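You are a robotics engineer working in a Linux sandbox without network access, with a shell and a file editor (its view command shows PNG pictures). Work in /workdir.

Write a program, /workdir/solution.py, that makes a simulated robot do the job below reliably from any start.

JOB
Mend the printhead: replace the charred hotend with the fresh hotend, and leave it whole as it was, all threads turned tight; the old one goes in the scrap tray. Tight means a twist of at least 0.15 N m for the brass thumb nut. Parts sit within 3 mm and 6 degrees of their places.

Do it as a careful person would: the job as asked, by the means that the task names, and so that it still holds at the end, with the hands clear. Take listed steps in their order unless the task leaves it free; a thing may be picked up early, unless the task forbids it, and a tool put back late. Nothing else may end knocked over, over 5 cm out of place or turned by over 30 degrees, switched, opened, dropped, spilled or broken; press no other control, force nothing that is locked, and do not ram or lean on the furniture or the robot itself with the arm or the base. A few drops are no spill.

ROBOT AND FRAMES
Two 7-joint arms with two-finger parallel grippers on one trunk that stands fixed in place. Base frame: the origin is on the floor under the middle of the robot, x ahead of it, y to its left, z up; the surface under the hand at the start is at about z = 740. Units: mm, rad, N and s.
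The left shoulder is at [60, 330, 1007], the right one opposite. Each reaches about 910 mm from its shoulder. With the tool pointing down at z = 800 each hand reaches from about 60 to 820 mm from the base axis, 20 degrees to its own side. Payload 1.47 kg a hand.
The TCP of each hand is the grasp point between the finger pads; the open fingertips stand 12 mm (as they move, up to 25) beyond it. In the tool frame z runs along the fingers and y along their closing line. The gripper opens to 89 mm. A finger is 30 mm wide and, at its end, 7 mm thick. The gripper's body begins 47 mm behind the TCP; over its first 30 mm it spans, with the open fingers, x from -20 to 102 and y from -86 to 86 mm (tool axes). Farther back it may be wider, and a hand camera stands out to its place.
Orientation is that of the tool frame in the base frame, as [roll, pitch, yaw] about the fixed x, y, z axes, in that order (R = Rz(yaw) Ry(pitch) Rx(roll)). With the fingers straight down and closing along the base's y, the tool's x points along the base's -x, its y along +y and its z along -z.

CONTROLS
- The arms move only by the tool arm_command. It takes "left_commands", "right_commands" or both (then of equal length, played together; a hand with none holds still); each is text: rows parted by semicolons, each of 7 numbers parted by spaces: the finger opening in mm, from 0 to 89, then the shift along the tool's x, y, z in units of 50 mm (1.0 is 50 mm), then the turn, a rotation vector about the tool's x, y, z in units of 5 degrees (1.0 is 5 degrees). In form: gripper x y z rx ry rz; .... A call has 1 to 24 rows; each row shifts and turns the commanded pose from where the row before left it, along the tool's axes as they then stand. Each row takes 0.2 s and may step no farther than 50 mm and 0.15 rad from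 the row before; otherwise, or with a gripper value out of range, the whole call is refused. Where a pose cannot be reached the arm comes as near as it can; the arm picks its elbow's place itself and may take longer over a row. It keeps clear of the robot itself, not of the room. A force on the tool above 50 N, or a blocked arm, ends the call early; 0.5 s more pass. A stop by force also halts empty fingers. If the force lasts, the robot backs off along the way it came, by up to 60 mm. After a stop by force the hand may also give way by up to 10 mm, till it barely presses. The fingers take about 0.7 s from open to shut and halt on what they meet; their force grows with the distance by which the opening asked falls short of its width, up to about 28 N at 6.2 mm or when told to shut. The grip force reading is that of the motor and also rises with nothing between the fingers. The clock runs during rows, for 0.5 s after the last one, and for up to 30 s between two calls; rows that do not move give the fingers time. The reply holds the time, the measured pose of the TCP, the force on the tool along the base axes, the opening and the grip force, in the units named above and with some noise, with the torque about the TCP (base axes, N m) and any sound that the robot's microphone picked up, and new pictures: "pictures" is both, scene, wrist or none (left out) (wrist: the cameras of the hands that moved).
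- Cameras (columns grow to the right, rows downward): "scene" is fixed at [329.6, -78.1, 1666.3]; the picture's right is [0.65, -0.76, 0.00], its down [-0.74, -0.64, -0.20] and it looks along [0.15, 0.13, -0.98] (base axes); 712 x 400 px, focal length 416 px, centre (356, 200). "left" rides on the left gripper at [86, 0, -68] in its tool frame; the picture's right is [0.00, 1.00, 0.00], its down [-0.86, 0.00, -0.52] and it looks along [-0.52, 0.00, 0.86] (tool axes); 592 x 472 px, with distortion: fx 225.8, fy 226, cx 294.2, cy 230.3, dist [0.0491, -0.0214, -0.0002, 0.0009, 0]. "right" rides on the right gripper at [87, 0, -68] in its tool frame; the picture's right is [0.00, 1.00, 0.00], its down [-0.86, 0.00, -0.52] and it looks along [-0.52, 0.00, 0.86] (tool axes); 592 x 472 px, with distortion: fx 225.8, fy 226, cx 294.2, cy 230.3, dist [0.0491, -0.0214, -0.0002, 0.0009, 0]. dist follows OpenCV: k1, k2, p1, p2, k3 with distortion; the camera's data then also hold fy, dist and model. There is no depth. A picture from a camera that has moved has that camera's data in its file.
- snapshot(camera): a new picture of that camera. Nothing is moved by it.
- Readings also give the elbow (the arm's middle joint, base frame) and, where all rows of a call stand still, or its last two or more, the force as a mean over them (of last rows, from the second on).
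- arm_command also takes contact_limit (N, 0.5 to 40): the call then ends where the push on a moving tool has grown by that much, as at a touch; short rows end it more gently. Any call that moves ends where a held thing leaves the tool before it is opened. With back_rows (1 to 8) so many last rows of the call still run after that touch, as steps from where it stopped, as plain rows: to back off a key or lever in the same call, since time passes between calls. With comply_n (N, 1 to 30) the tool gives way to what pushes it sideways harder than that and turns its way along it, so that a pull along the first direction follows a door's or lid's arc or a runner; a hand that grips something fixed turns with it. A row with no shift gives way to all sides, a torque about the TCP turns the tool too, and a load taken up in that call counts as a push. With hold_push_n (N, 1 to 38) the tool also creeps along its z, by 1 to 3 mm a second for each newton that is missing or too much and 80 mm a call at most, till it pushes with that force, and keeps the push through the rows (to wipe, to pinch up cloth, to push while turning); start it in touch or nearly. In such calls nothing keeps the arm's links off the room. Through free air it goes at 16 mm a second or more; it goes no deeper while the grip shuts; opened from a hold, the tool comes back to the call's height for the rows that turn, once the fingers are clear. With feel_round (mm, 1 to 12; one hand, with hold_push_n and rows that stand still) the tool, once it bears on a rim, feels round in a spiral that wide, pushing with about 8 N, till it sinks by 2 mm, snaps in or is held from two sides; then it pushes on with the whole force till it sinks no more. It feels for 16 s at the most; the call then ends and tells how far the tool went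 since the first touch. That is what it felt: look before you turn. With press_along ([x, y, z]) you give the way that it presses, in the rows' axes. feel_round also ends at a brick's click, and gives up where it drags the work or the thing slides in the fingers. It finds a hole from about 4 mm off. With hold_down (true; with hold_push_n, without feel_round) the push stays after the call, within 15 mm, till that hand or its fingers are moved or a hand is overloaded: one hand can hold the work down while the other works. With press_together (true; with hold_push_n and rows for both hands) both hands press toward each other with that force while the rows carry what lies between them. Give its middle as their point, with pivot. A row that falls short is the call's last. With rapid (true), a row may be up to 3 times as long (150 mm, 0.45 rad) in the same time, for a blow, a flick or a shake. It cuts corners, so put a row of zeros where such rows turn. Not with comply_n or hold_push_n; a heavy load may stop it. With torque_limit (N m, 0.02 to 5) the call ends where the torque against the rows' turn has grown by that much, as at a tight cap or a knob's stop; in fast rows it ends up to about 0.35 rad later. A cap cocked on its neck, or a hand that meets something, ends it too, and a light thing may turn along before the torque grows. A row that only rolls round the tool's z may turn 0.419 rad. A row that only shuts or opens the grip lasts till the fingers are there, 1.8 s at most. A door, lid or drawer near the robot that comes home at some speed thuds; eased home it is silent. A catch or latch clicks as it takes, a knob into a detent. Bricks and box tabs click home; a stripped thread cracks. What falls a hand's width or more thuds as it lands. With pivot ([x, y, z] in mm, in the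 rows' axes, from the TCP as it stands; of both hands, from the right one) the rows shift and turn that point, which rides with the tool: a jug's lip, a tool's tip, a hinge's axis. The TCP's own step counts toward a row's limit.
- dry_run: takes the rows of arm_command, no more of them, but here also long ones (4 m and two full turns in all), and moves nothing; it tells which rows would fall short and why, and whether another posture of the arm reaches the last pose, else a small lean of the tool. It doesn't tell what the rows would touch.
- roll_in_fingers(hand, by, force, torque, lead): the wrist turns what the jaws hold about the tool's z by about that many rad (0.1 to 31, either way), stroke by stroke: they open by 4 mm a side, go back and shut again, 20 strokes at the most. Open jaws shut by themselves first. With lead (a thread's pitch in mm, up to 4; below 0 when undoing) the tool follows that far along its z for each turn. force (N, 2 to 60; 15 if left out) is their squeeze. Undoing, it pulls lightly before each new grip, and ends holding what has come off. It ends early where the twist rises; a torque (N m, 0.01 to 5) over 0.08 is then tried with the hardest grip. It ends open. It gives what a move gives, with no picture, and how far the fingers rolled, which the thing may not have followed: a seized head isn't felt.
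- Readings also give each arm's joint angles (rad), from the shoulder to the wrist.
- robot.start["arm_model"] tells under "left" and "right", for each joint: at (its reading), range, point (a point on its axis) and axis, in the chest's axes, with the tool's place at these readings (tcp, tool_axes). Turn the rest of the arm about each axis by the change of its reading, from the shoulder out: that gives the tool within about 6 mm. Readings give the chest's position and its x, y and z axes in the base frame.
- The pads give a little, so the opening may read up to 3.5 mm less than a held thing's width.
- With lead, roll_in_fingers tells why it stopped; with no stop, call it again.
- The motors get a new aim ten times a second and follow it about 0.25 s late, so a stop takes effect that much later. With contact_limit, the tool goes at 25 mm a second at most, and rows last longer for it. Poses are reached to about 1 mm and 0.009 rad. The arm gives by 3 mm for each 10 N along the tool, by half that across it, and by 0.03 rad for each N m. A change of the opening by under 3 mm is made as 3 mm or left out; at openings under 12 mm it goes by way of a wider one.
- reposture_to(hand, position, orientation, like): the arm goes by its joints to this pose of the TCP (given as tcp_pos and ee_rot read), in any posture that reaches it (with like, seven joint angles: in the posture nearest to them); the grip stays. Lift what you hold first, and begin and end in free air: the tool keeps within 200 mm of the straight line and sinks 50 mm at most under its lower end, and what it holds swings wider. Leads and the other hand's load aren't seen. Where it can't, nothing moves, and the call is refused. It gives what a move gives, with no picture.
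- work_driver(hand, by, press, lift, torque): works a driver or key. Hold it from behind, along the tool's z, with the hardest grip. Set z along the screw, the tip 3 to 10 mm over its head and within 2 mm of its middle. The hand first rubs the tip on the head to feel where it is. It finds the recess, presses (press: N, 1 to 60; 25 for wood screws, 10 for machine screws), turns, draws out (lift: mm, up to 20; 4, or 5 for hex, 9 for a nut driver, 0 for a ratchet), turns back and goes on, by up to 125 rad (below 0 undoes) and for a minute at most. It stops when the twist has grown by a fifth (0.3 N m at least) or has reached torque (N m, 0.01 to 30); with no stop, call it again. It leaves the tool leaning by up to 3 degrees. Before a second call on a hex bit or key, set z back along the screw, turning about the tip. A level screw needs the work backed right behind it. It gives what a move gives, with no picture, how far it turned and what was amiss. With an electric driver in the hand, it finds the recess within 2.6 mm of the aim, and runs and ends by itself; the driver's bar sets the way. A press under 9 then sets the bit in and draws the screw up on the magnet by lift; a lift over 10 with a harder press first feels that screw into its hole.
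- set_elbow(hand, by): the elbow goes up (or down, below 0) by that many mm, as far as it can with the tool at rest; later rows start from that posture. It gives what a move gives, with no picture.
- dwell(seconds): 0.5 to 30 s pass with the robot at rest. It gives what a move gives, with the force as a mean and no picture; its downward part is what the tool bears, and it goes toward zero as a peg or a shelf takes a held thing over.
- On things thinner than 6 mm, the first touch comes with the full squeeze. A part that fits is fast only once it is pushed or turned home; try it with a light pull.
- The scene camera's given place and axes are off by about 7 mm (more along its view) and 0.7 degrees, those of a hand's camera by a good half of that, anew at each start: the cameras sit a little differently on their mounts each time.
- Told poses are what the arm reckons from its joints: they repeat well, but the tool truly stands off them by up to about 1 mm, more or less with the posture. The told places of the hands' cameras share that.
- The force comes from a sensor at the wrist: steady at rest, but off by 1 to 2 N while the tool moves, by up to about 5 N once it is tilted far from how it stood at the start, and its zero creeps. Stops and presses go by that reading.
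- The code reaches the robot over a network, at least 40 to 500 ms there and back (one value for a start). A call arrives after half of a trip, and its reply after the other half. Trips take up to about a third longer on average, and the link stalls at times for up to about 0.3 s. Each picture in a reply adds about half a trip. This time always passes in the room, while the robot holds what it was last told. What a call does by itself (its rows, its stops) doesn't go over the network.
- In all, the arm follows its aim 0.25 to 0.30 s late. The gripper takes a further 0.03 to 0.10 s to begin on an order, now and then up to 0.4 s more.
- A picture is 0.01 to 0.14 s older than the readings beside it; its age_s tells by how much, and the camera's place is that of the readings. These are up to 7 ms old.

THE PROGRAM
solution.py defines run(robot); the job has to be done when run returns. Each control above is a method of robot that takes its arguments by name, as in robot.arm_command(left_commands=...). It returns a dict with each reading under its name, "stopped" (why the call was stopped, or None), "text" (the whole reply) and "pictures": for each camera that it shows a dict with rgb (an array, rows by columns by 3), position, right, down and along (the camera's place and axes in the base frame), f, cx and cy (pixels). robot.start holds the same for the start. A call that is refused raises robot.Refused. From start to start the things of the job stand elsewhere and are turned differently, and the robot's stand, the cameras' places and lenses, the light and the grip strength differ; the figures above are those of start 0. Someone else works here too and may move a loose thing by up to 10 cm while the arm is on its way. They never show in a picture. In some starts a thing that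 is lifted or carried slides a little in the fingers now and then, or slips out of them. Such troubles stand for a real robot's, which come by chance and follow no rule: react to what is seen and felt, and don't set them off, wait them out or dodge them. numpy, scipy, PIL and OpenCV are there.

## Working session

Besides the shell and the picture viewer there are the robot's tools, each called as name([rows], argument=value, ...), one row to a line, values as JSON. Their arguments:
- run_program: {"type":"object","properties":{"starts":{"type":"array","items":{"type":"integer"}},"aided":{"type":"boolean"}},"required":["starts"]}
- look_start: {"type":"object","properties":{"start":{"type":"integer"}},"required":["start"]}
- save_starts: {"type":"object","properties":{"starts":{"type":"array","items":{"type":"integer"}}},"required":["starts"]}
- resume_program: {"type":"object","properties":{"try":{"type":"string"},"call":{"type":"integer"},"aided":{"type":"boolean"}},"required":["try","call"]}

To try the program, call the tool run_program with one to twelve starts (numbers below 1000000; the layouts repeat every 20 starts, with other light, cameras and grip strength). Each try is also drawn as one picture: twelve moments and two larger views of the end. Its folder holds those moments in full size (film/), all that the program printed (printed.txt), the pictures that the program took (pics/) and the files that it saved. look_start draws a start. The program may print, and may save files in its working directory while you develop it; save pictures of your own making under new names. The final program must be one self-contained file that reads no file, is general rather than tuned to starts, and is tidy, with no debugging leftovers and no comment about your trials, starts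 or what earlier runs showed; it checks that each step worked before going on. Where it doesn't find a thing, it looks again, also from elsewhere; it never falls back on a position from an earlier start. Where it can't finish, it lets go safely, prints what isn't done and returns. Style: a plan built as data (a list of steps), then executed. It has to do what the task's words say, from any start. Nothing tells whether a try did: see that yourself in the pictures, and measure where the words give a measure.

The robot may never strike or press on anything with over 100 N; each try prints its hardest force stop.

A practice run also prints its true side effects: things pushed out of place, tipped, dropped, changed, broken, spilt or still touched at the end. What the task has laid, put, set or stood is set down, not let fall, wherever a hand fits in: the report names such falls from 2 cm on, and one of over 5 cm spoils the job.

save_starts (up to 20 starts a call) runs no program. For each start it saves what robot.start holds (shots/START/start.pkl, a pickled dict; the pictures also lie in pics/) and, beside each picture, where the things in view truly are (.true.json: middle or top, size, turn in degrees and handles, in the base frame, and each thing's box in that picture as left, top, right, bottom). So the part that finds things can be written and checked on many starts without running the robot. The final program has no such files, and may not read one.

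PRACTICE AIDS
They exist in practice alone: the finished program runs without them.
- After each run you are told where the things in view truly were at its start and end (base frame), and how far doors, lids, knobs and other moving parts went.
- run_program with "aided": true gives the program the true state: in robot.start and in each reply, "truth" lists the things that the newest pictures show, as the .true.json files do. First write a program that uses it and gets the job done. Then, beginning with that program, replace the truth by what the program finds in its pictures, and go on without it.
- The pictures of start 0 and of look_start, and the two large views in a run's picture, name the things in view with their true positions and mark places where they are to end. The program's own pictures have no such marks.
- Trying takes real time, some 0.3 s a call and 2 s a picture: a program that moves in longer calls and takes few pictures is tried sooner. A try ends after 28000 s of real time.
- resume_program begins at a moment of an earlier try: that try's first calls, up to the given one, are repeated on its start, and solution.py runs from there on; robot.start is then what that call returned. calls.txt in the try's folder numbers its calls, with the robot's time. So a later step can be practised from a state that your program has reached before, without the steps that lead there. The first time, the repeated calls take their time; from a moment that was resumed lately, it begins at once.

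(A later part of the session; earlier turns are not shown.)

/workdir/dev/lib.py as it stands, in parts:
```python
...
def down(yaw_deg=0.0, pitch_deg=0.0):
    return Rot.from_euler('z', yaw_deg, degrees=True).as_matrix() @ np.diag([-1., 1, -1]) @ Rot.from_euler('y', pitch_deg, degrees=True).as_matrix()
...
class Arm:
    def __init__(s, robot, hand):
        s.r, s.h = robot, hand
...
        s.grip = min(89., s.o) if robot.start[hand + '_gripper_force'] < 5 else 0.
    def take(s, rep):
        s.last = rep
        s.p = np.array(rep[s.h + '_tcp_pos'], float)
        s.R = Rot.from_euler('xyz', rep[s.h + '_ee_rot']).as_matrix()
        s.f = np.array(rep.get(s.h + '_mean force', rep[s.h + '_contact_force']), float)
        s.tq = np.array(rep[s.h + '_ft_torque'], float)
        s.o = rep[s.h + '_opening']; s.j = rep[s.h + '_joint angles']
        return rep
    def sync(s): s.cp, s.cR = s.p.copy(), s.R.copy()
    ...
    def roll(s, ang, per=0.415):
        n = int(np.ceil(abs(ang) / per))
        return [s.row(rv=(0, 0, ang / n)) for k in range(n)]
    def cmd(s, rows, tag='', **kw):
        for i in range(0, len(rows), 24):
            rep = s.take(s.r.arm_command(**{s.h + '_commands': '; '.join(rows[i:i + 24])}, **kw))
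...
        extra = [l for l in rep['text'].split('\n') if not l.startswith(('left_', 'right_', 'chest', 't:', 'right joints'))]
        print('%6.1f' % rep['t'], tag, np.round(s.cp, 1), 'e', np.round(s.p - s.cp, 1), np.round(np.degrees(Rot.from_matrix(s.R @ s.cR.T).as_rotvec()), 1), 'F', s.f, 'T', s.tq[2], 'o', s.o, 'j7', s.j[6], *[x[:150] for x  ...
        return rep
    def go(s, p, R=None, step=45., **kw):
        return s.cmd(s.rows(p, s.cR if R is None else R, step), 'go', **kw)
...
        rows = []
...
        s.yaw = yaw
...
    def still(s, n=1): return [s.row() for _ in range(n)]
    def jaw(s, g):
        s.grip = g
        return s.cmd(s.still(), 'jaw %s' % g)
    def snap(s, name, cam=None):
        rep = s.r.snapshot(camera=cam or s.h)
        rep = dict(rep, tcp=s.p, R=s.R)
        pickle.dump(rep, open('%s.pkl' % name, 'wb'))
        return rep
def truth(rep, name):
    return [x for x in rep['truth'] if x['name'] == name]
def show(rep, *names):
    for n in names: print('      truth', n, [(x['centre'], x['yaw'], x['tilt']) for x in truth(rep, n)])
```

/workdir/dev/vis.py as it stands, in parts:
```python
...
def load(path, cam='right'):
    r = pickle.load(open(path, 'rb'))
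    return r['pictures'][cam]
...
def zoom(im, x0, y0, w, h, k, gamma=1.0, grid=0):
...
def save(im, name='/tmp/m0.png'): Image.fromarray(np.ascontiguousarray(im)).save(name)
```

```bash
cd /workdir; cat > /tmp/t.py <<'EOF'
import sys; sys.path.insert(0,'/workdir/dev')
from vis import *
L=lambda n: load(f'runs/005_start0/{n}.pkl')['rgb']
save(np.vstack([np.hstack([zoom(L('bare0'),200,120,200,200,3,.8,20),zoom(L('bare1'),200,30,200,200,3,.8,20),zoom(L('bare2'),180,150,200,200,3,.8,20)]),np.hstack([zoom(L('clamp_held'),200,150,200,200,3,.8,20),zoom(L('clamp_down'),150,90,300,300,2,.8,20),zoom(L('nlheld'),200,150,200,200,3,.8,20)])]))
EOF
python3 /tmp/t.py
```

```text
(no output)
```

View /tmp/m0.png

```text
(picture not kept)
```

```bash
cd /workdir; python3 - <<'EOF'
s=open('dev/lib.py').read()
s=s.replace("            if rep['stopped']: s.sync(); break\n","            if rep['stopped'] or np.linalg.norm(s.p - s.cp) > 5 or 'out of reach' in rep['text']: s.sync(); break\n")
s=s.replace("    def still(s, n=1)","""    def goyaw(s, p, yaw, pitch=0., **kw):
        rows = []
        if abs(yaw - s.yaw) > 25:
            rows = s.roll(-np.radians(yaw - s.yaw))
        s.yaw = yaw
        return s.cmd(rows + s.rows(p, down(yaw, pitch)), 'goyaw %d' % yaw, **kw)
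    def still(s, n=1)""")
s=s.replace("s.take(robot.start); s.sync()","s.take(robot.start); s.sync(); s.yaw = 0.")
open('dev/lib.py','w').write(s)
EOF
cat dev/lib.py > solution.py; cat >> solution.py <<'EOF'
def calib(a, c):
    a.grip = 89
    a.goyaw(c + [20, 0, 930], 0); a.snap(a.h + '_v0')
    a.goyaw(c + [50, 0, 860], 0, -20); a.snap(a.h + '_v1')
    a.goyaw(c + [45, 0, 850], 0); a.snap(a.h + '_v2')
    a.goyaw(c + [15, -20, 850], -90); a.snap(a.h + '_v3')
    a.goyaw(c + [-10, 0, 850], -180); a.snap(a.h + '_v4')
    a.goyaw(c + [15, 20, 850], -270); a.snap(a.h + '_v5')
def run(robot):
    print(time.time())
    a = Arm(robot, 'right'); l = Arm(robot, 'left')
    c = np.array(truth(robot.start, 'printhead carriage')[0]['centre']) * [1, 1, 0]
    pickle.dump(c, open('c.pkl', 'wb'))
    l.go([400, 360, 1020], down()); l.snap('left_park')
    calib(a, c)
    a.goyaw(c + [0, 0, 950], -270)
    a.goyaw(c + [0, -180, 930], 0); s = a.snap('fresh0')
    t = truth(s, 'fresh hotend')[0]; nd = t['yaw'] - 90
    for k in range(2):
        f = np.array(t['centre']) * [1, 1, 0]
        u = np.array([np.cos(np.radians(nd)), np.sin(np.radians(nd)), 0])
        yaw = (nd - 25) % 360 - 335
        a.goyaw(f + u * (75, 28)[k] + [0, 0, (840, 815)[k]], yaw); s = a.snap('fresh%d' % (k + 1)); show(s, 'fresh hotend')
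        t = truth(s, 'fresh hotend')[0]
        nd = nd + (t['yaw'] - 90 - nd + 90) % 180 - 90
    f = np.array(t['centre']) * [1, 1, 0]; u = np.array([np.cos(np.radians(nd)), np.sin(np.radians(nd)), 0])
    a.grip = 30
    a.goyaw(f + u * 28 + [0, 0, 800], (nd - 25) % 360 - 335); a.snap('fresh3')
    rep = a.go(f + u * 28 + [0, 0, 778], step=4, contact_limit=3)
    if not rep['stopped']:
        a.jaw(0); show(a.snap('held0'), 'fresh hotend')
        a.go(f + u * 28 + [0, 0, 835], step=15); show(a.snap('held1'), 'fresh hotend')
        a.goyaw(c + [-52, 0, 845], -180); show(a.snap('held2'), 'fresh hotend')
        a.goyaw(c + [-105, -10, 845], -90); show(a.snap('held3'), 'fresh hotend')
        a.go(c + [-105, -10, 784], step=20); a.go(c + [-105, -10, 774], step=2, contact_limit=3); a.jaw(30)
    a.go(np.r_[a.cp[:2], 850]); show(a.snap('laid'), 'fresh hotend')
    a.go([400, -360, 1020]); 
    calib(l, c)
    l.goyaw(c + [0, 190, 900], -180); l.snap('tray')
    print(time.time())
EOF
```

```text
(no output)
```

run_program(starts=[1,3,5,6,7,8,9,10,11,15,16,17], aided=true)

```text
start 1: the program ran to its end; ended at 64 s after 52 calls; force stops 0; side effects: none; picture: runs/006_start1/film.png
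truly, at the start (base frame, mm): fresh hotend middle [443.0, -117.0, 760.0], turned -15.0 degrees; hotend clamp middle [490.0, 20.0, 783.0], turned -90.0 degrees; brass thumb nut middle [490.0, 47.0, 797.0], turned -90.0 degrees; brass thumb nut middle [490.0, -7.0, 797.0], turned -90.0 degrees; charred hotend middle [466.0, 20.0, 776.0], turned -90.0 degrees; scrap top [490.0, 210.0, 753.0], turned -90.0 degrees; scrap tray middle [490.0, 210.0, 761.0], turned -90.0 degrees; printhead carriage middle [490.0, 20.0, 776.0], turned -90.0 degrees; printhead service board middle [490.0, 20.0, 752.0], turned -90.0 degrees; printhead leaflet middle [799.0, 33.0, 873.0], turned -92.0 degrees
truly, at the end (base frame, mm): fresh hotend middle [441.0, -128.0, 760.0], turned -16.0 degrees; hotend clamp middle [490.0, 20.0, 783.0], turned -90.0 degrees; brass thumb nut middle [490.0, 47.0, 797.0], turned -90.0 degrees; brass thumb nut middle [490.0, -7.0, 797.0], turned -90.0 degrees; charred hotend middle [466.0, 20.0, 776.0], turned -90.0 degrees; scrap top [490.0, 210.0, 753.0], turned -90.0 degrees; scrap tray middle [490.0, 210.0, 761.0], turned -90.0 degrees; printhead carriage middle [490.0, 20.0, 776.0], turned -90.0 degrees; printhead service board middle [490.0, 20.0, 752.0], turned -90.0 degrees; printhead leaflet middle [799.0, 33.0, 873.0], turned -92.0 degrees
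0.2] T 0.01 o 0.0 j7 0.675
      truth fresh hotend [([441.0, -128.0, 760.0], -16.0, 0)]
  35.8 goyaw -90 [385.  10. 845.] e [-0.5 -0.9 -0.2] [ 0.1 -0.2 -0.1] F [ 0.2 -0.3  0.1] T 0.0 o 0.0 j7 -0.754
      truth fresh hotend [([441.0, -128.0, 760.0], -16.0, 0)]
  37.6 go [385.  10. 784.] e [-0.2 -0.5 -0.4] [-0.  -0.1 -0.2] F [0.2 0.1 0.4] T 0.0 o 0.0 j7 -0.749
  39.3 go [385.  10. 774.] e [-0.2 -0.4  0.5] [-0.  -0.1 -0.2] F [ 0.  -0.2  0.1] T 0.0 o 0.0 j7 -0.766
  40.6 jaw 30 [385.  10. 774.] e [-0.2 -0.5  0.7] [ 0.  -0.1  0. ] F [ 0.06 -0.11  0.08] T 0.0 o 29.9 j7 -0.77
  41.8 go [385.  10. 850.] e [-0.8 -0.8 -0.6] [ 0.  -0.1  0.1] F [ 0.   0.  -0.2] T 0.0 o 29.9 j7 -0.764
      truth fresh hotend [([441.0, -128.0, 760.0], -16.0, 0)]
  45.7 go [ 400. -360. 1020.] e [0.3 0.5 0.3] [ 0.  -0.1  0. ] F [ 0.1  0.  -0.1] T 0.0 o 29.9 j7 -1.443
  49.0 goyaw 0 [510.  20. 930.] e [-0.3  0.6 -0.2] [ 0. -0. -0.] F [-0.1  0.5  0.2] T 0.0 o 88.8 j7 -2.581 left joints allow a turn about the tool's z of: [0.524, -6.109]
  51.4 goyaw 0 [540.  20. 860.] e [-1.1 -0.3 -0.7] [ 0.   0.  -0.2] F [-0.2  0.2  0.5] T -0.01 o 88.8 j7 -2.302 left joints allow a turn about the tool's z of: [0.873, -6.283]
  53.0 goyaw 0 [535.  20. 850.] e [-0.9 -1.6  0. ] [ 0.1 -0.1 -0.3] F [-0.1  0.3  0.8] T 0.01 o 88.8 j7 -2.618 left joints allow a turn about the tool's z of: [0.524, -6.283]
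  55.9 goyaw -90 [534.8  20.  849.6] e [0. 0. 0.] [0. 0. 0.] F [0.3 0.7 0.4] T 0.01 o 88.8 j7 -3.065 left hand out of reach, approached as far as the arm can: row 4 (row 4: joint 7 at its end (1 is at the shoulder); short by 0.0 mm and 0.349 rad) left joints allow a turn about the tool's z of: [0.0, -6.109]
  57.1 goyaw -180 [534.7  19.9 849.6] e [0. 0. 0.] [0. 0. 0.] F [-0.3  0.4  0.2] T 0.01 o 88.8 j7 -3.065 left hand out of reach, approached as far as the arm can: row 1 (row 1: joint 7 at its end (1 is at the shoulder); short by 0.0 mm and 0.401 rad) left joints allow a turn about the tool's z of: [0.0, -6.109]
  58.3 goyaw -270 [534.7  19.9 849.6] e [0. 0. 0.] [0. 0. 0.] F [-0.1  0.5  0.1] T -0.01 o 88.8 j7 -3.065 left hand out of reach, approached as far as the arm can: row 1 (row 1: joint 7 at its end (1 is at the shoulder); short by 0.0 mm and 0.401 rad) left joints allow a turn about the tool's z of: [0.0, -6.109]
  64.1 goyaw -180 [490. 210. 900.] e [-0.8  0.7 -1. ] [-0.1 -0.2  0.4] F [0.  0.6 0.3] T 0.0 o 88.8 j7 1.147 left joints allow a turn about the tool's z of: [4.189, -3.491]
1798546438.9210837

start 3: the program ran to its end; ended at 50 s after 41 calls; force stops 0; side effects: none; picture: runs/006_start3/film.png
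truly, at the start (base frame, mm): fresh hotend middle [441.0, -250.0, 760.0], turned 134.0 degrees; hotend clamp middle [490.0, -80.0, 783.0], turned -90.0 degrees; brass thumb nut middle [490.0, -53.0, 797.0], turned -90.0 degrees; brass thumb nut middle [490.0, -107.0, 797.0], turned -90.0 degrees; charred hotend middle [466.0, -80.0, 776.0], turned -90.0 degrees; scrap top [490.0, 110.0, 753.0], turned -90.0 degrees; scrap tray middle [490.0, 110.0, 761.0], turned -90.0 degrees; printhead carriage middle [490.0, -80.0, 776.0], turned -90.0 degrees; printhead service board middle [490.0, -80.0, 752.0], turned -90.0 degrees
truly, at the end (base frame, mm): fresh hotend middle [441.0, -250.0, 760.0], turned 134.0 degrees; hotend clamp middle [490.0, -80.0, 783.0], turned -90.0 degrees; brass thumb nut middle [490.0, -53.0, 797.0], turned -90.0 degrees; brass thumb nut middle [490.0, -107.0, 797.0], turned -90.0 degrees; charred hotend middle [466.0, -80.0, 776.0], turned -90.0 degrees; scrap top [490.0, 110.0, 753.0], turned -90.0 degrees; scrap tray middle [490.0, 110.0, 761.0], turned -90.0 degrees; printhead carriage middle [490.0, -80.0, 776.0], turned -90.0 degrees; printhead service board middle [490.0, -80.0, 752.0], turned -90.0 degrees; printhead leaflet middle [793.0, -89.0, 873.0], turned -89.0 degrees
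, -250.0, 760.0], 134.0, 0)]
  25.8 goyaw -316 [ 461.1 -230.5  815. ] e [-0.  -1.1 -0.6] [ 0.1 -0.  -0. ] F [-0.4 -0.2  0. ] T 0.0 o 88.9 j7 2.532
      truth fresh hotend [([441.0, -250.0, 760.0], 134.0, 0)]
  27.4 goyaw -316 [ 461.1 -230.5  800. ] e [ 0.9 -1.  -0.4] [ 0.1  0.1 -0.2] F [-0.4  0.  -0.1] T 0.0 o 29.6 j7 2.491
  29.6 go [ 461.8 -230.9  781.7] e [0. 0. 0.] [0. 0. 0.] F [-0.8 -0.3  0.9] T -0.02 o 29.6 j7 2.44 stopped in row 6 (right hand): the force on the tool changed by as much as was asked; the commanded pose now lies on the row's line, as far along as t
  30.6 go [ 461.8 -230.9  850. ] e [-0.8 -0.6 -0.6] [ 0.1 -0.1 -0. ] F [-0.3 -0.1 -0.3] T 0.0 o 29.6 j7 2.621
      truth fresh hotend [([441.0, -250.0, 760.0], 134.0, 0)]
  32.4 go [ 400. -360. 1020.] e [-0.2 -0.2 -0.6] [ 0.1 -0.2  0.1] F [-0.2 -0.2 -0.4] T 0.01 o 29.6 j7 2.621
  36.0 goyaw 0 [510. -80. 930.] e [-0.5  1.2  0.2] [ 0.1 -0.  -0.1] F [-0.3 -0.3  0. ] T -0.01 o 88.9 j7 -2.555 left joints allow a turn about the tool's z of: [0.524, -5.934]
  38.2 goyaw 0 [540. -80. 860.] e [-0.6  0.1 -1.5] [ 0.3  0.2 -0.3] F [-0.5  0.   0.1] T 0.0 o 88.9 j7 -2.419 left joints allow a turn about the tool's z of: [1.047, -6.109]
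  39.6 goyaw 0 [535. -80. 850.] e [-1.5 -0.8 -1. ] [0.3 0.  0. ] F [-0.2 -0.8  0.2] T -0.01 o 88.9 j7 -2.594 left joints allow a turn about the tool's z of: [0.524, -5.934]
  42.2 goyaw -90 [535.1 -79.3 848.9] e [0. 0. 0.] [0. 0. 0.] F [-0.3  0.   0.1] T -0.01 o 88.9 j7 -3.06 left hand out of reach, approached as far as the arm can: row 4 (row 4: joint 7 at its end (1 is at the shoulder); short by 0.0 mm and 0.349 rad) left joints allow a turn about the tool's z of: [0.0, -6.109]
  43.3 goyaw -180 [534.  -78.9 848.4] e [0. 0. 0.] [0. 0. 0.] F [-0.2  0.   0. ] T 0.0 o 88.9 j7 -3.06 left hand out of reach, approached as far as the arm can: row 1 (row 1: joint 7 at its end (1 is at the shoulder); short by 0.0 mm and 0.384 rad) left joints allow a turn about the tool's z of: [0.0, -6.109]
  44.3 goyaw -270 [534.  -78.9 848.5] e [0. 0. 0.] [0. 0. 0.] F [-0.3 -0.3 -0.1] T 0.0 o 88.9 j7 -3.06 left hand out of reach, approached as far as the arm can: row 1 (row 1: joint 7 at its end (1 is at the shoulder); short by 0.0 mm and 0.401 rad) left joints allow a turn about the tool's z of: [0.0, -6.109]
  49.8 goyaw -180 [492.2 101.  897.3] e [0. 0. 0.] [0. 0. 0.] F [-0.4 -0.2 -0.1] T -0.01 o 88.9 j7 1.178 left joints allow a turn about the tool's z of: [4.189, -1.92]
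1798546444.619768

start 5: the program ran to its end; ended at 58 s after 41 calls; force stops 0; side effects: none; picture: runs/006_start5/film.png
truly, at the start (base frame, mm): fresh hotend middle [470.0, -183.0, 760.0], turned -179.0 degrees; hotend clamp middle [490.0, 20.0, 783.0], turned -90.0 degrees; brass thumb nut middle [490.0, 47.0, 797.0], turned -90.0 degrees; brass thumb nut middle [490.0, -7.0, 797.0], turned -90.0 degrees; charred hotend middle [466.0, 20.0, 776.0], turned -90.0 degrees; scrap top [490.0, 210.0, 753.0], turned -90.0 degrees; printhead carriage middle [490.0, 20.0, 776.0], turned -90.0 degrees; printhead service board middle [490.0, 20.0, 752.0], turned -90.0 degrees; scrap tray middle [490.0, 210.0, 761.0], turned -90.0 degrees; printhead leaflet middle [755.0, 20.0, 873.0], turned -90.0 degrees
truly, at the end (base frame, mm): fresh hotend middle [470.0, -183.0, 760.0], turned -179.0 degrees; hotend clamp middle [490.0, 20.0, 783.0], turned -90.0 degrees; brass thumb nut middle [490.0, 47.0, 797.0], turned -90.0 degrees; brass thumb nut middle [490.0, -7.0, 797.0], turned -90.0 degrees; charred hotend middle [466.0, 20.0, 776.0], turned -90.0 degrees; scrap top [490.0, 210.0, 753.0], turned -90.0 degrees; scrap tray middle [490.0, 210.0, 761.0], turned -90.0 degrees; printhead carriage middle [490.0, 20.0, 776.0], turned -90.0 degrees; printhead service board middle [490.0, 20.0, 752.0], turned -90.0 degrees; printhead leaflet middle [755.0, 20.0, 873.0], turned -90.0 degrees
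0, -183.0, 760.0], -179.0, 0)]
  28.6 goyaw -269 [ 469.5 -155.   815. ] e [-0.4 -0.3 -0.5] [0.2 0.1 0. ] F [ 0.  -0.2 -0.1] T 0.0 o 88.9 j7 1.78
      truth fresh hotend [([470.0, -183.0, 760.0], -179.0, 0)]
  30.2 goyaw -269 [ 469.5 -155.   800. ] e [ 0.5 -0.6 -0.3] [0.1 0.2 0. ] F [-0.1 -0.4  0.2] T 0.01 o 29.6 j7 1.744
  33.0 go [ 469.7 -155.1  781.7] e [0. 0. 0.] [0. 0. 0.] F [0.  0.  0.6] T 0.01 o 29.6 j7 1.703 stopped in row 6 (right hand): the force on the tool changed by as much as was asked; the commanded pose now lies on the row's line, as far along as t
  34.2 go [ 469.7 -155.1  850. ] e [-1.   0.1 -0.3] [-0.2 -0.2  0. ] F [-0.3  0.2 -0.1] T 0.01 o 29.6 j7 1.873
      truth fresh hotend [([470.0, -183.0, 760.0], -179.0, 0)]
  37.0 go [ 400. -360. 1020.] e [-1.9  0.7  0.3] [-0.1 -0.3 -0.1] F [-0.2 -0.1  0.4] T 0.0 o 29.6 j7 1.883
  40.4 goyaw 0 [510.  20. 930.] e [-0.3 -0.1  1.1] [0.  0.  0.1] F [ 0.   0.1 -0.4] T -0.01 o 88.9 j7 -2.58 left joints allow a turn about the tool's z of: [0.524, -6.109]
  43.0 goyaw 0 [540.  20. 860.] e [ 0.  -0.5 -0.3] [-0.2 -0.1  0.2] F [-0.1  0.   0.1] T 0.01 o 88.9 j7 -2.295 left joints allow a turn about the tool's z of: [0.873, -6.283]
  45.1 goyaw 0 [535.  20. 850.] e [ 0.5 -0.7  0.2] [-0.2 -0.2  0.1] F [0.1 0.  0.1] T 0.0 o 88.9 j7 -2.621 left joints allow a turn about the tool's z of: [0.524, -6.283]
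  48.2 goyaw -90 [535.6  19.9 849.7] e [0. 0. 0.] [0. 0. 0.] F [ 0.1 -0.1  0.1] T 0.0 o 88.9 j7 -3.063 left hand out of reach, approached as far as the arm can: row 4 (row 4: joint 7 at its end (1 is at the shoulder); short by 0.0 mm and 0.349 rad) left joints allow a turn about the tool's z of: [0.0, -6.109]
  49.7 goyaw -180 [535.4  19.7 849.6] e [0. 0. 0.] [0. 0. 0.] F [0.1 0.  0.1] T -0.01 o 88.9 j7 -3.061 left hand out of reach, approached as far as the arm can: row 1 (row 1: joint 7 at its end (1 is at the shoulder); short by 0.0 mm and 0.401 rad) left joints allow a turn about the tool's z of: [0.0, -6.109]
  51.2 goyaw -270 [535.4  19.7 849.6] e [0. 0. 0.] [0. 0. 0.] F [ 0.1 -0.1  0.1] T -0.01 o 88.9 j7 -3.061 left hand out of reach, approached as far as the arm can: row 1 (row 1: joint 7 at its end (1 is at the shoulder); short by 0.0 mm and 0.401 rad) left joints allow a turn about the tool's z of: [0.0, -6.109]
  57.4 goyaw -180 [490. 210. 900.] e [-0.3 -0.6  0.7] [ 0.  -0.1  0.2] F [-0.2 -0.2  0.1] T 0.0 o 88.9 j7 1.148 left joints allow a turn about the tool's z of: [4.189, -1.92]
1798546475.4474263

start 6: the program ran to its end; ended at 62 s after 52 calls; force stops 0; side effects: none; picture: runs/006_start6/film.png
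truly, at the start (base frame, mm): fresh hotend middle [567.0, -163.0, 760.0], turned -171.0 degrees; hotend clamp middle [640.0, 20.0, 783.0], turned -90.0 degrees; brass thumb nut middle [640.0, 47.0, 797.0], turned -90.0 degrees; brass thumb nut middle [640.0, -7.0, 797.0], turned -90.0 degrees; charred hotend middle [616.0, 20.0, 776.0], turned -90.0 degrees; scrap top [640.0, 210.0, 753.0], turned -90.0 degrees; scrap tray middle [640.0, 210.0, 761.0], turned -90.0 degrees; printhead carriage middle [640.0, 20.0, 776.0], turned -90.0 degrees; printhead service board middle [640.0, 20.0, 752.0], turned -90.0 degrees
truly, at the end (base frame, mm): fresh hotend middle [535.0, 39.0, 760.0], turned 0.0 degrees; hotend clamp middle [640.0, 20.0, 783.0], turned -90.0 degrees; brass thumb nut middle [640.0, 47.0, 797.0], turned -90.0 degrees; brass thumb nut middle [640.0, -7.0, 797.0], turned -90.0 degrees; charred hotend middle [616.0, 20.0, 776.0], turned -90.0 degrees; scrap top [640.0, 210.0, 753.0], turned -90.0 degrees; scrap tray middle [640.0, 210.0, 761.0], turned -90.0 degrees; printhead carriage middle [640.0, 20.0, 776.0], turned -90.0 degrees; printhead service board middle [640.0, 20.0, 752.0], turned -90.0 degrees; printhead leaflet middle [905.0, 20.0, 873.0], turned -90.0 degrees
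 [-0.2 -0.  -0.3] F [ 0.6  0.4 -0.5] T 0.0 o 15.2 j7 -1.26
      truth fresh hotend [([535.0, 39.0, 826.0], -1.0, 0)]
  38.4 go [535.  10. 784.] e [ 0.4 -0.2  0.2] [-0.2  0.   0.1] F [ 0.1  0.  -0.3] T 0.0 o 15.2 j7 -1.314
  40.0 go [535.3   9.6 778.5] e [0. 0. 0.] [0. 0. 0.] F [0.1 0.  0.1] T 0.0 o 15.2 j7 -1.318 stopped in row 5 (right hand): the force on the tool changed by as much as was asked; the commanded pose now lies on the row's line, as far along as t
  41.0 jaw 30 [535.3   9.6 778.5] e [ 0.  -0.1  0. ] [-0.1 -0.  -0. ] F [0.03 0.01 0.12] T 0.0 o 30.0 j7 -1.318
  42.1 go [535.3   9.6 850. ] e [0.  0.2 0.5] [ 0.  -0.1  0. ] F [-0.1  0.2 -0.2] T -0.01 o 30.0 j7 -1.255
      truth fresh hotend [([535.0, 39.0, 760.0], 0.0, 0)]
  45.0 go [ 400. -360. 1020.] e [-1.7 -0.5 -1.3] [ 0.1 -0.1  0.1] F [ 0.3  0.1 -0.2] T -0.01 o 30.0 j7 -1.138
  48.4 goyaw 0 [660.  20. 930.] e [-0.2  0.2  1. ] [-0. -0.  0.] F [ 0.   0.1 -0.1] T -0.01 o 88.8 j7 -2.742 left joints allow a turn about the tool's z of: [0.349, -6.109]
  50.5 goyaw 0 [690.  20. 860.] e [0.6 0.6 0.5] [-0.   0.2  0.1] F [-0.3  0.2  0.5] T -0.01 o 88.8 j7 -2.684 left joints allow a turn about the tool's z of: [0.698, -6.283]
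  52.0 goyaw 0 [685.  20. 850.] e [ 0.   0.3 -0.1] [-0.2  0.1  0.1] F [-0.1  0.   0.2] T 0.01 o 88.8 j7 -2.763 left joints allow a turn about the tool's z of: [0.349, -6.109]
  54.6 goyaw -90 [685.4  21.4 850.2] e [0. 0. 0.] [0. 0. 0.] F [0.  0.2 0.1] T 0.0 o 88.8 j7 -3.058 left hand out of reach, approached as far as the arm can: row 3 (row 3: joint 7 at its end (1 is at the shoulder); short by 0.0 mm and 0.384 rad) left joints allow a turn about the tool's z of: [0.0, -6.109]
  55.6 goyaw -180 [685.3  21.2 850.3] e [0. 0. 0.] [0. 0. 0.] F [0.  0.4 0.2] T 0.0 o 88.8 j7 -3.058 left hand out of reach, approached as far as the arm can: row 1 (row 1: joint 7 at its end (1 is at the shoulder); short by 1.0 mm and 0.384 rad) left joints allow a turn about the tool's z of: [0.0, -6.109]
  56.5 goyaw -270 [684.2  22.6 849.6] e [0. 0. 0.] [0. 0. 0.] F [-0.2  0.1  0.2] T 0.01 o 88.8 j7 -3.061 left hand out of reach, approached as far as the arm can: row 1 (row 1: joint 7 at its end (1 is at the shoulder); short by 1.0 mm and 0.384 rad) left joints allow a turn about the tool's z of: [0.0, -6.109]
  62.2 goyaw -180 [640. 210. 900.] e [-0.6 -0.3  0.5] [-0.2  0.1  0.1] F [-0.2  0.2  0.2] T 0.01 o 88.8 j7 0.857 left joints allow a turn about the tool's z of: [3.84, -2.269]
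1798546463.4273684

start 7: the program ran to its end; ended at 70 s after 52 calls; force stops 0; side effects: none; picture: runs/006_start7/film.png
truly, at the start (base frame, mm): fresh hotend middle [660.0, -223.0, 760.0], turned 126.0 degrees; hotend clamp middle [640.0, -30.0, 783.0], turned -90.0 degrees; brass thumb nut middle [640.0, -3.0, 797.0], turned -90.0 degrees; brass thumb nut middle [640.0, -57.0, 797.0], turned -90.0 degrees; charred hotend middle [616.0, -30.0, 776.0], turned -90.0 degrees; scrap top [640.0, 160.0, 753.0], turned -90.0 degrees; scrap tray middle [640.0, 160.0, 761.0], turned -90.0 degrees; printhead carriage middle [640.0, -30.0, 776.0], turned -90.0 degrees; printhead service board middle [640.0, -30.0, 752.0], turned -90.0 degrees
truly, at the end (base frame, mm): fresh hotend middle [534.0, -14.0, 760.0], turned 1.0 degrees; hotend clamp middle [640.0, -30.0, 783.0], turned -90.0 degrees; brass thumb nut middle [640.0, -3.0, 797.0], turned -90.0 degrees; brass thumb nut middle [640.0, -57.0, 797.0], turned -90.0 degrees; charred hotend middle [616.0, -30.0, 776.0], turned -90.0 degrees; scrap top [640.0, 160.0, 753.0], turned -90.0 degrees; scrap tray middle [640.0, 160.0, 761.0], turned -90.0 degrees; printhead carriage middle [640.0, -30.0, 776.0], turned -90.0 degrees; printhead service board middle [640.0, -30.0, 752.0], turned -90.0 degrees; printhead leaflet middle [946.0, -65.0, 873.0], turned -90.0 degrees
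0.7] [-0.2 -0.1 -0.3] F [-0.4  0.4 -0.3] T -0.01 o 15.4 j7 -1.255
      truth fresh hotend [([534.0, -14.0, 826.0], 1.0, 1)]
  42.2 go [535. -40. 784.] e [-0.1 -0.3 -0.2] [ 0.1 -0.2  0.1] F [0.  0.7 0. ] T 0.0 o 15.4 j7 -1.321
  43.9 go [534.8 -40.3 778.5] e [0. 0. 0.] [0. 0. 0.] F [-0.4  0.   0.4] T 0.0 o 15.4 j7 -1.323 stopped in row 5 (right hand): the force on the tool changed by as much as was asked; the commanded pose now lies on the row's line, as far along as t
  45.0 jaw 30 [534.8 -40.3 778.5] e [0.1 0.  0. ] [0. 0. 0.] F [-0.21  0.18  0.28] T -0.01 o 30.1 j7 -1.325
  46.1 go [534.8 -40.3 850. ] e [ 0.3 -0.6  0.3] [ 0.  -0.1 -0. ] F [-0.1  0.6  0. ] T 0.0 o 30.1 j7 -1.255
      truth fresh hotend [([534.0, -14.0, 760.0], 1.0, 0)]
  48.9 go [ 400. -360. 1020.] e [-0.6  0.8  0.4] [ 0.2 -0.2  0.1] F [-0.6  0.9  0.2] T 0.0 o 30.1 j7 -1.237
  52.9 goyaw 0 [660. -30. 930.] e [-0.7 -0.4  1.3] [-0. -0.  0.] F [-0.1 -0.2 -0.3] T 0.01 o 89.0 j7 -2.752 left joints allow a turn about the tool's z of: [0.349, -5.76]
  55.3 goyaw 0 [690. -30. 860.] e [-0.2 -0.5  0.4] [-0.2  0.  -0.1] F [-0.6 -0.4  1. ] T 0.0 o 89.0 j7 -2.885 left joints allow a turn about the tool's z of: [0.698, -6.109]
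  57.7 goyaw 0 [685. -30. 850.] e [-2.2 -0.7  0. ] [-0.4 -0.4 -0.3] F [-0.2 -0.2  0. ] T -0.01 o 89.0 j7 -2.775 left joints allow a turn about the tool's z of: [0.0, 0.0]
  60.6 goyaw -90 [683.4 -29.7 849.7] e [0. 0. 0.] [0. 0. 0.] F [ 0.  -0.1  0. ] T 0.0 o 89.0 j7 -3.079 left hand out of reach, approached as far as the arm can: row 2 (row 2: joint 7 at its end (1 is at the shoulder); short by 2.0 mm and 0.192 rad) left joints allow a turn about the tool's z of: [0.0, -6.109]
  62.1 goyaw -180 [683.2 -29.7 849.5] e [0. 0. 0.] [0. 0. 0.] F [-0.1 -0.4  0.1] T 0.01 o 89.0 j7 -3.079 left hand out of reach, approached as far as the arm can: row 1 (row 1: joint 7 at its end (1 is at the shoulder); short by 0.0 mm and 0.384 rad) left joints allow a turn about the tool's z of: [0.0, -6.109]
  63.7 goyaw -270 [682.7 -28.7 849.8] e [0. 0. 0.] [0. 0. 0.] F [-0.1 -0.2  0. ] T 0.0 o 89.0 j7 -3.077 left hand out of reach, approached as far as the arm can: row 1 (row 1: joint 7 at its end (1 is at the shoulder); short by 0.0 mm and 0.367 rad) left joints allow a turn about the tool's z of: [0.0, -6.109]
  69.5 goyaw -180 [640. 160. 900.] e [-0.8 -2.  -0.1] [0.  0.  0.2] F [-0.1 -0.2  0.2] T 0.0 o 89.0 j7 0.586 left joints allow a turn about the tool's z of: [3.84, -2.618]
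1798546447.8255916

start 8: the program ran to its end; ended at 62 s after 52 calls; force stops 0; side effects: none; picture: runs/006_start8/film.png
truly, at the start (base frame, mm): fresh hotend middle [637.0, -228.0, 760.0], turned 180.0 degrees; hotend clamp middle [590.0, -30.0, 783.0], turned -90.0 degrees; brass thumb nut middle [590.0, -3.0, 797.0], turned -90.0 degrees; brass thumb nut middle [590.0, -57.0, 797.0], turned -90.0 degrees; charred hotend middle [566.0, -30.0, 776.0], turned -90.0 degrees; scrap top [590.0, 160.0, 753.0], turned -90.0 degrees; scrap tray middle [590.0, 160.0, 761.0], turned -90.0 degrees; printhead carriage middle [590.0, -30.0, 776.0], turned -90.0 degrees; printhead service board middle [590.0, -30.0, 752.0], turned -90.0 degrees
truly, at the end (base frame, mm): fresh hotend middle [488.0, -13.0, 760.0], turned 0.0 degrees; hotend clamp middle [590.0, -30.0, 783.0], turned -90.0 degrees; brass thumb nut middle [590.0, -3.0, 797.0], turned -90.0 degrees; brass thumb nut middle [590.0, -57.0, 797.0], turned -90.0 degrees; charred hotend middle [566.0, -30.0, 776.0], turned -90.0 degrees; scrap top [590.0, 160.0, 753.0], turned -90.0 degrees; scrap tray middle [590.0, 160.0, 761.0], turned -90.0 degrees; printhead carriage middle [590.0, -30.0, 776.0], turned -90.0 degrees; printhead service board middle [590.0, -30.0, 752.0], turned -90.0 degrees; printhead leaflet middle [896.0, -1.0, 873.0], turned -90.0 degrees
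 [-0.  -0.1 -0.3] F [-0.2  0.  -0.3] T 0.0 o 15.5 j7 -1.216
      truth fresh hotend [([487.0, -13.0, 826.0], -1.0, 3)]
  37.1 go [485. -40. 784.] e [-0.1 -0.2  0.3] [ 0.   0.  -0.3] F [-0.5 -0.4 -0.8] T 0.0 o 15.5 j7 -1.3
  38.7 go [486.  -40.6 778.5] e [0. 0. 0.] [0. 0. 0.] F [ 0.2 -0.2 -0.5] T 0.0 o 15.5 j7 -1.314 stopped in row 5 (right hand): the force on the tool changed by as much as was asked; the commanded pose now lies on the row's line, as far along as t
  39.7 jaw 30 [486.  -40.6 778.5] e [0.  0.1 0. ] [0. 0. 0.] F [ 0.17 -0.23 -0.32] T 0.0 o 30.0 j7 -1.314
  41.6 go [486.  -40.6 850. ] e [-1.2  0.9 -1. ] [ 0.  -0.1  0.1] F [-0.2 -0.1 -0.3] T 0.0 o 30.0 j7 -1.21
      truth fresh hotend [([488.0, -13.0, 760.0], 0.0, 3)]
  44.2 go [ 400. -360. 1020.] e [-1.6 -0.2 -0.5] [ 0.  -0.2  0.1] F [ 0.2  0.  -0.4] T 0.0 o 30.0 j7 -1.171
  47.9 goyaw 0 [610. -30. 930.] e [ 0.2 -0.2  1.9] [-0.1 -0.   0. ] F [-0.4  0.   0.3] T 0.0 o 88.8 j7 -2.714 left joints allow a turn about the tool's z of: [0.349, -5.934]
  50.0 goyaw 0 [640. -30. 860.] e [ 0.9 -0.4 -0.1] [-0.2  0.1  0. ] F [-0.4  0.5  0.6] T -0.03 o 88.8 j7 -2.658 left joints allow a turn about the tool's z of: [0.873, -6.109]
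  51.4 goyaw 0 [635. -30. 850.] e [ 1.  -1.3 -0.1] [-0.   0.1 -0. ] F [-0.3 -0.2  0.4] T 0.0 o 88.8 j7 -2.731 left joints allow a turn about the tool's z of: [0.349, -5.934]
  54.6 goyaw -90 [635.  -30.4 850.2] e [0. 0. 0.] [0. 0. 0.] F [0.2 0.2 0.3] T 0.0 o 88.8 j7 -3.061 left hand out of reach, approached as far as the arm can: row 3 (row 3: joint 7 at its end (1 is at the shoulder); short by 0.0 mm and 0.244 rad) left joints allow a turn about the tool's z of: [0.0, -6.109]
  55.6 goyaw -180 [634.9 -30.4 850.2] e [0. 0. 0.] [0. 0. 0.] F [-0.4  0.   0.5] T 0.01 o 88.8 j7 -3.058 left hand out of reach, approached as far as the arm can: row 1 (row 1: joint 7 at its end (1 is at the shoulder); short by 0.0 mm and 0.384 rad) left joints allow a turn about the tool's z of: [0.0, -6.109]
  56.5 goyaw -270 [635.  -30.3 850.3] e [0. 0. 0.] [0. 0. 0.] F [-0.4 -0.1  0.6] T 0.0 o 88.8 j7 -3.058 left hand out of reach, approached as far as the arm can: row 1 (row 1: joint 7 at its end (1 is at the shoulder); short by 0.0 mm and 0.401 rad) left joints allow a turn about the tool's z of: [0.0, -6.109]
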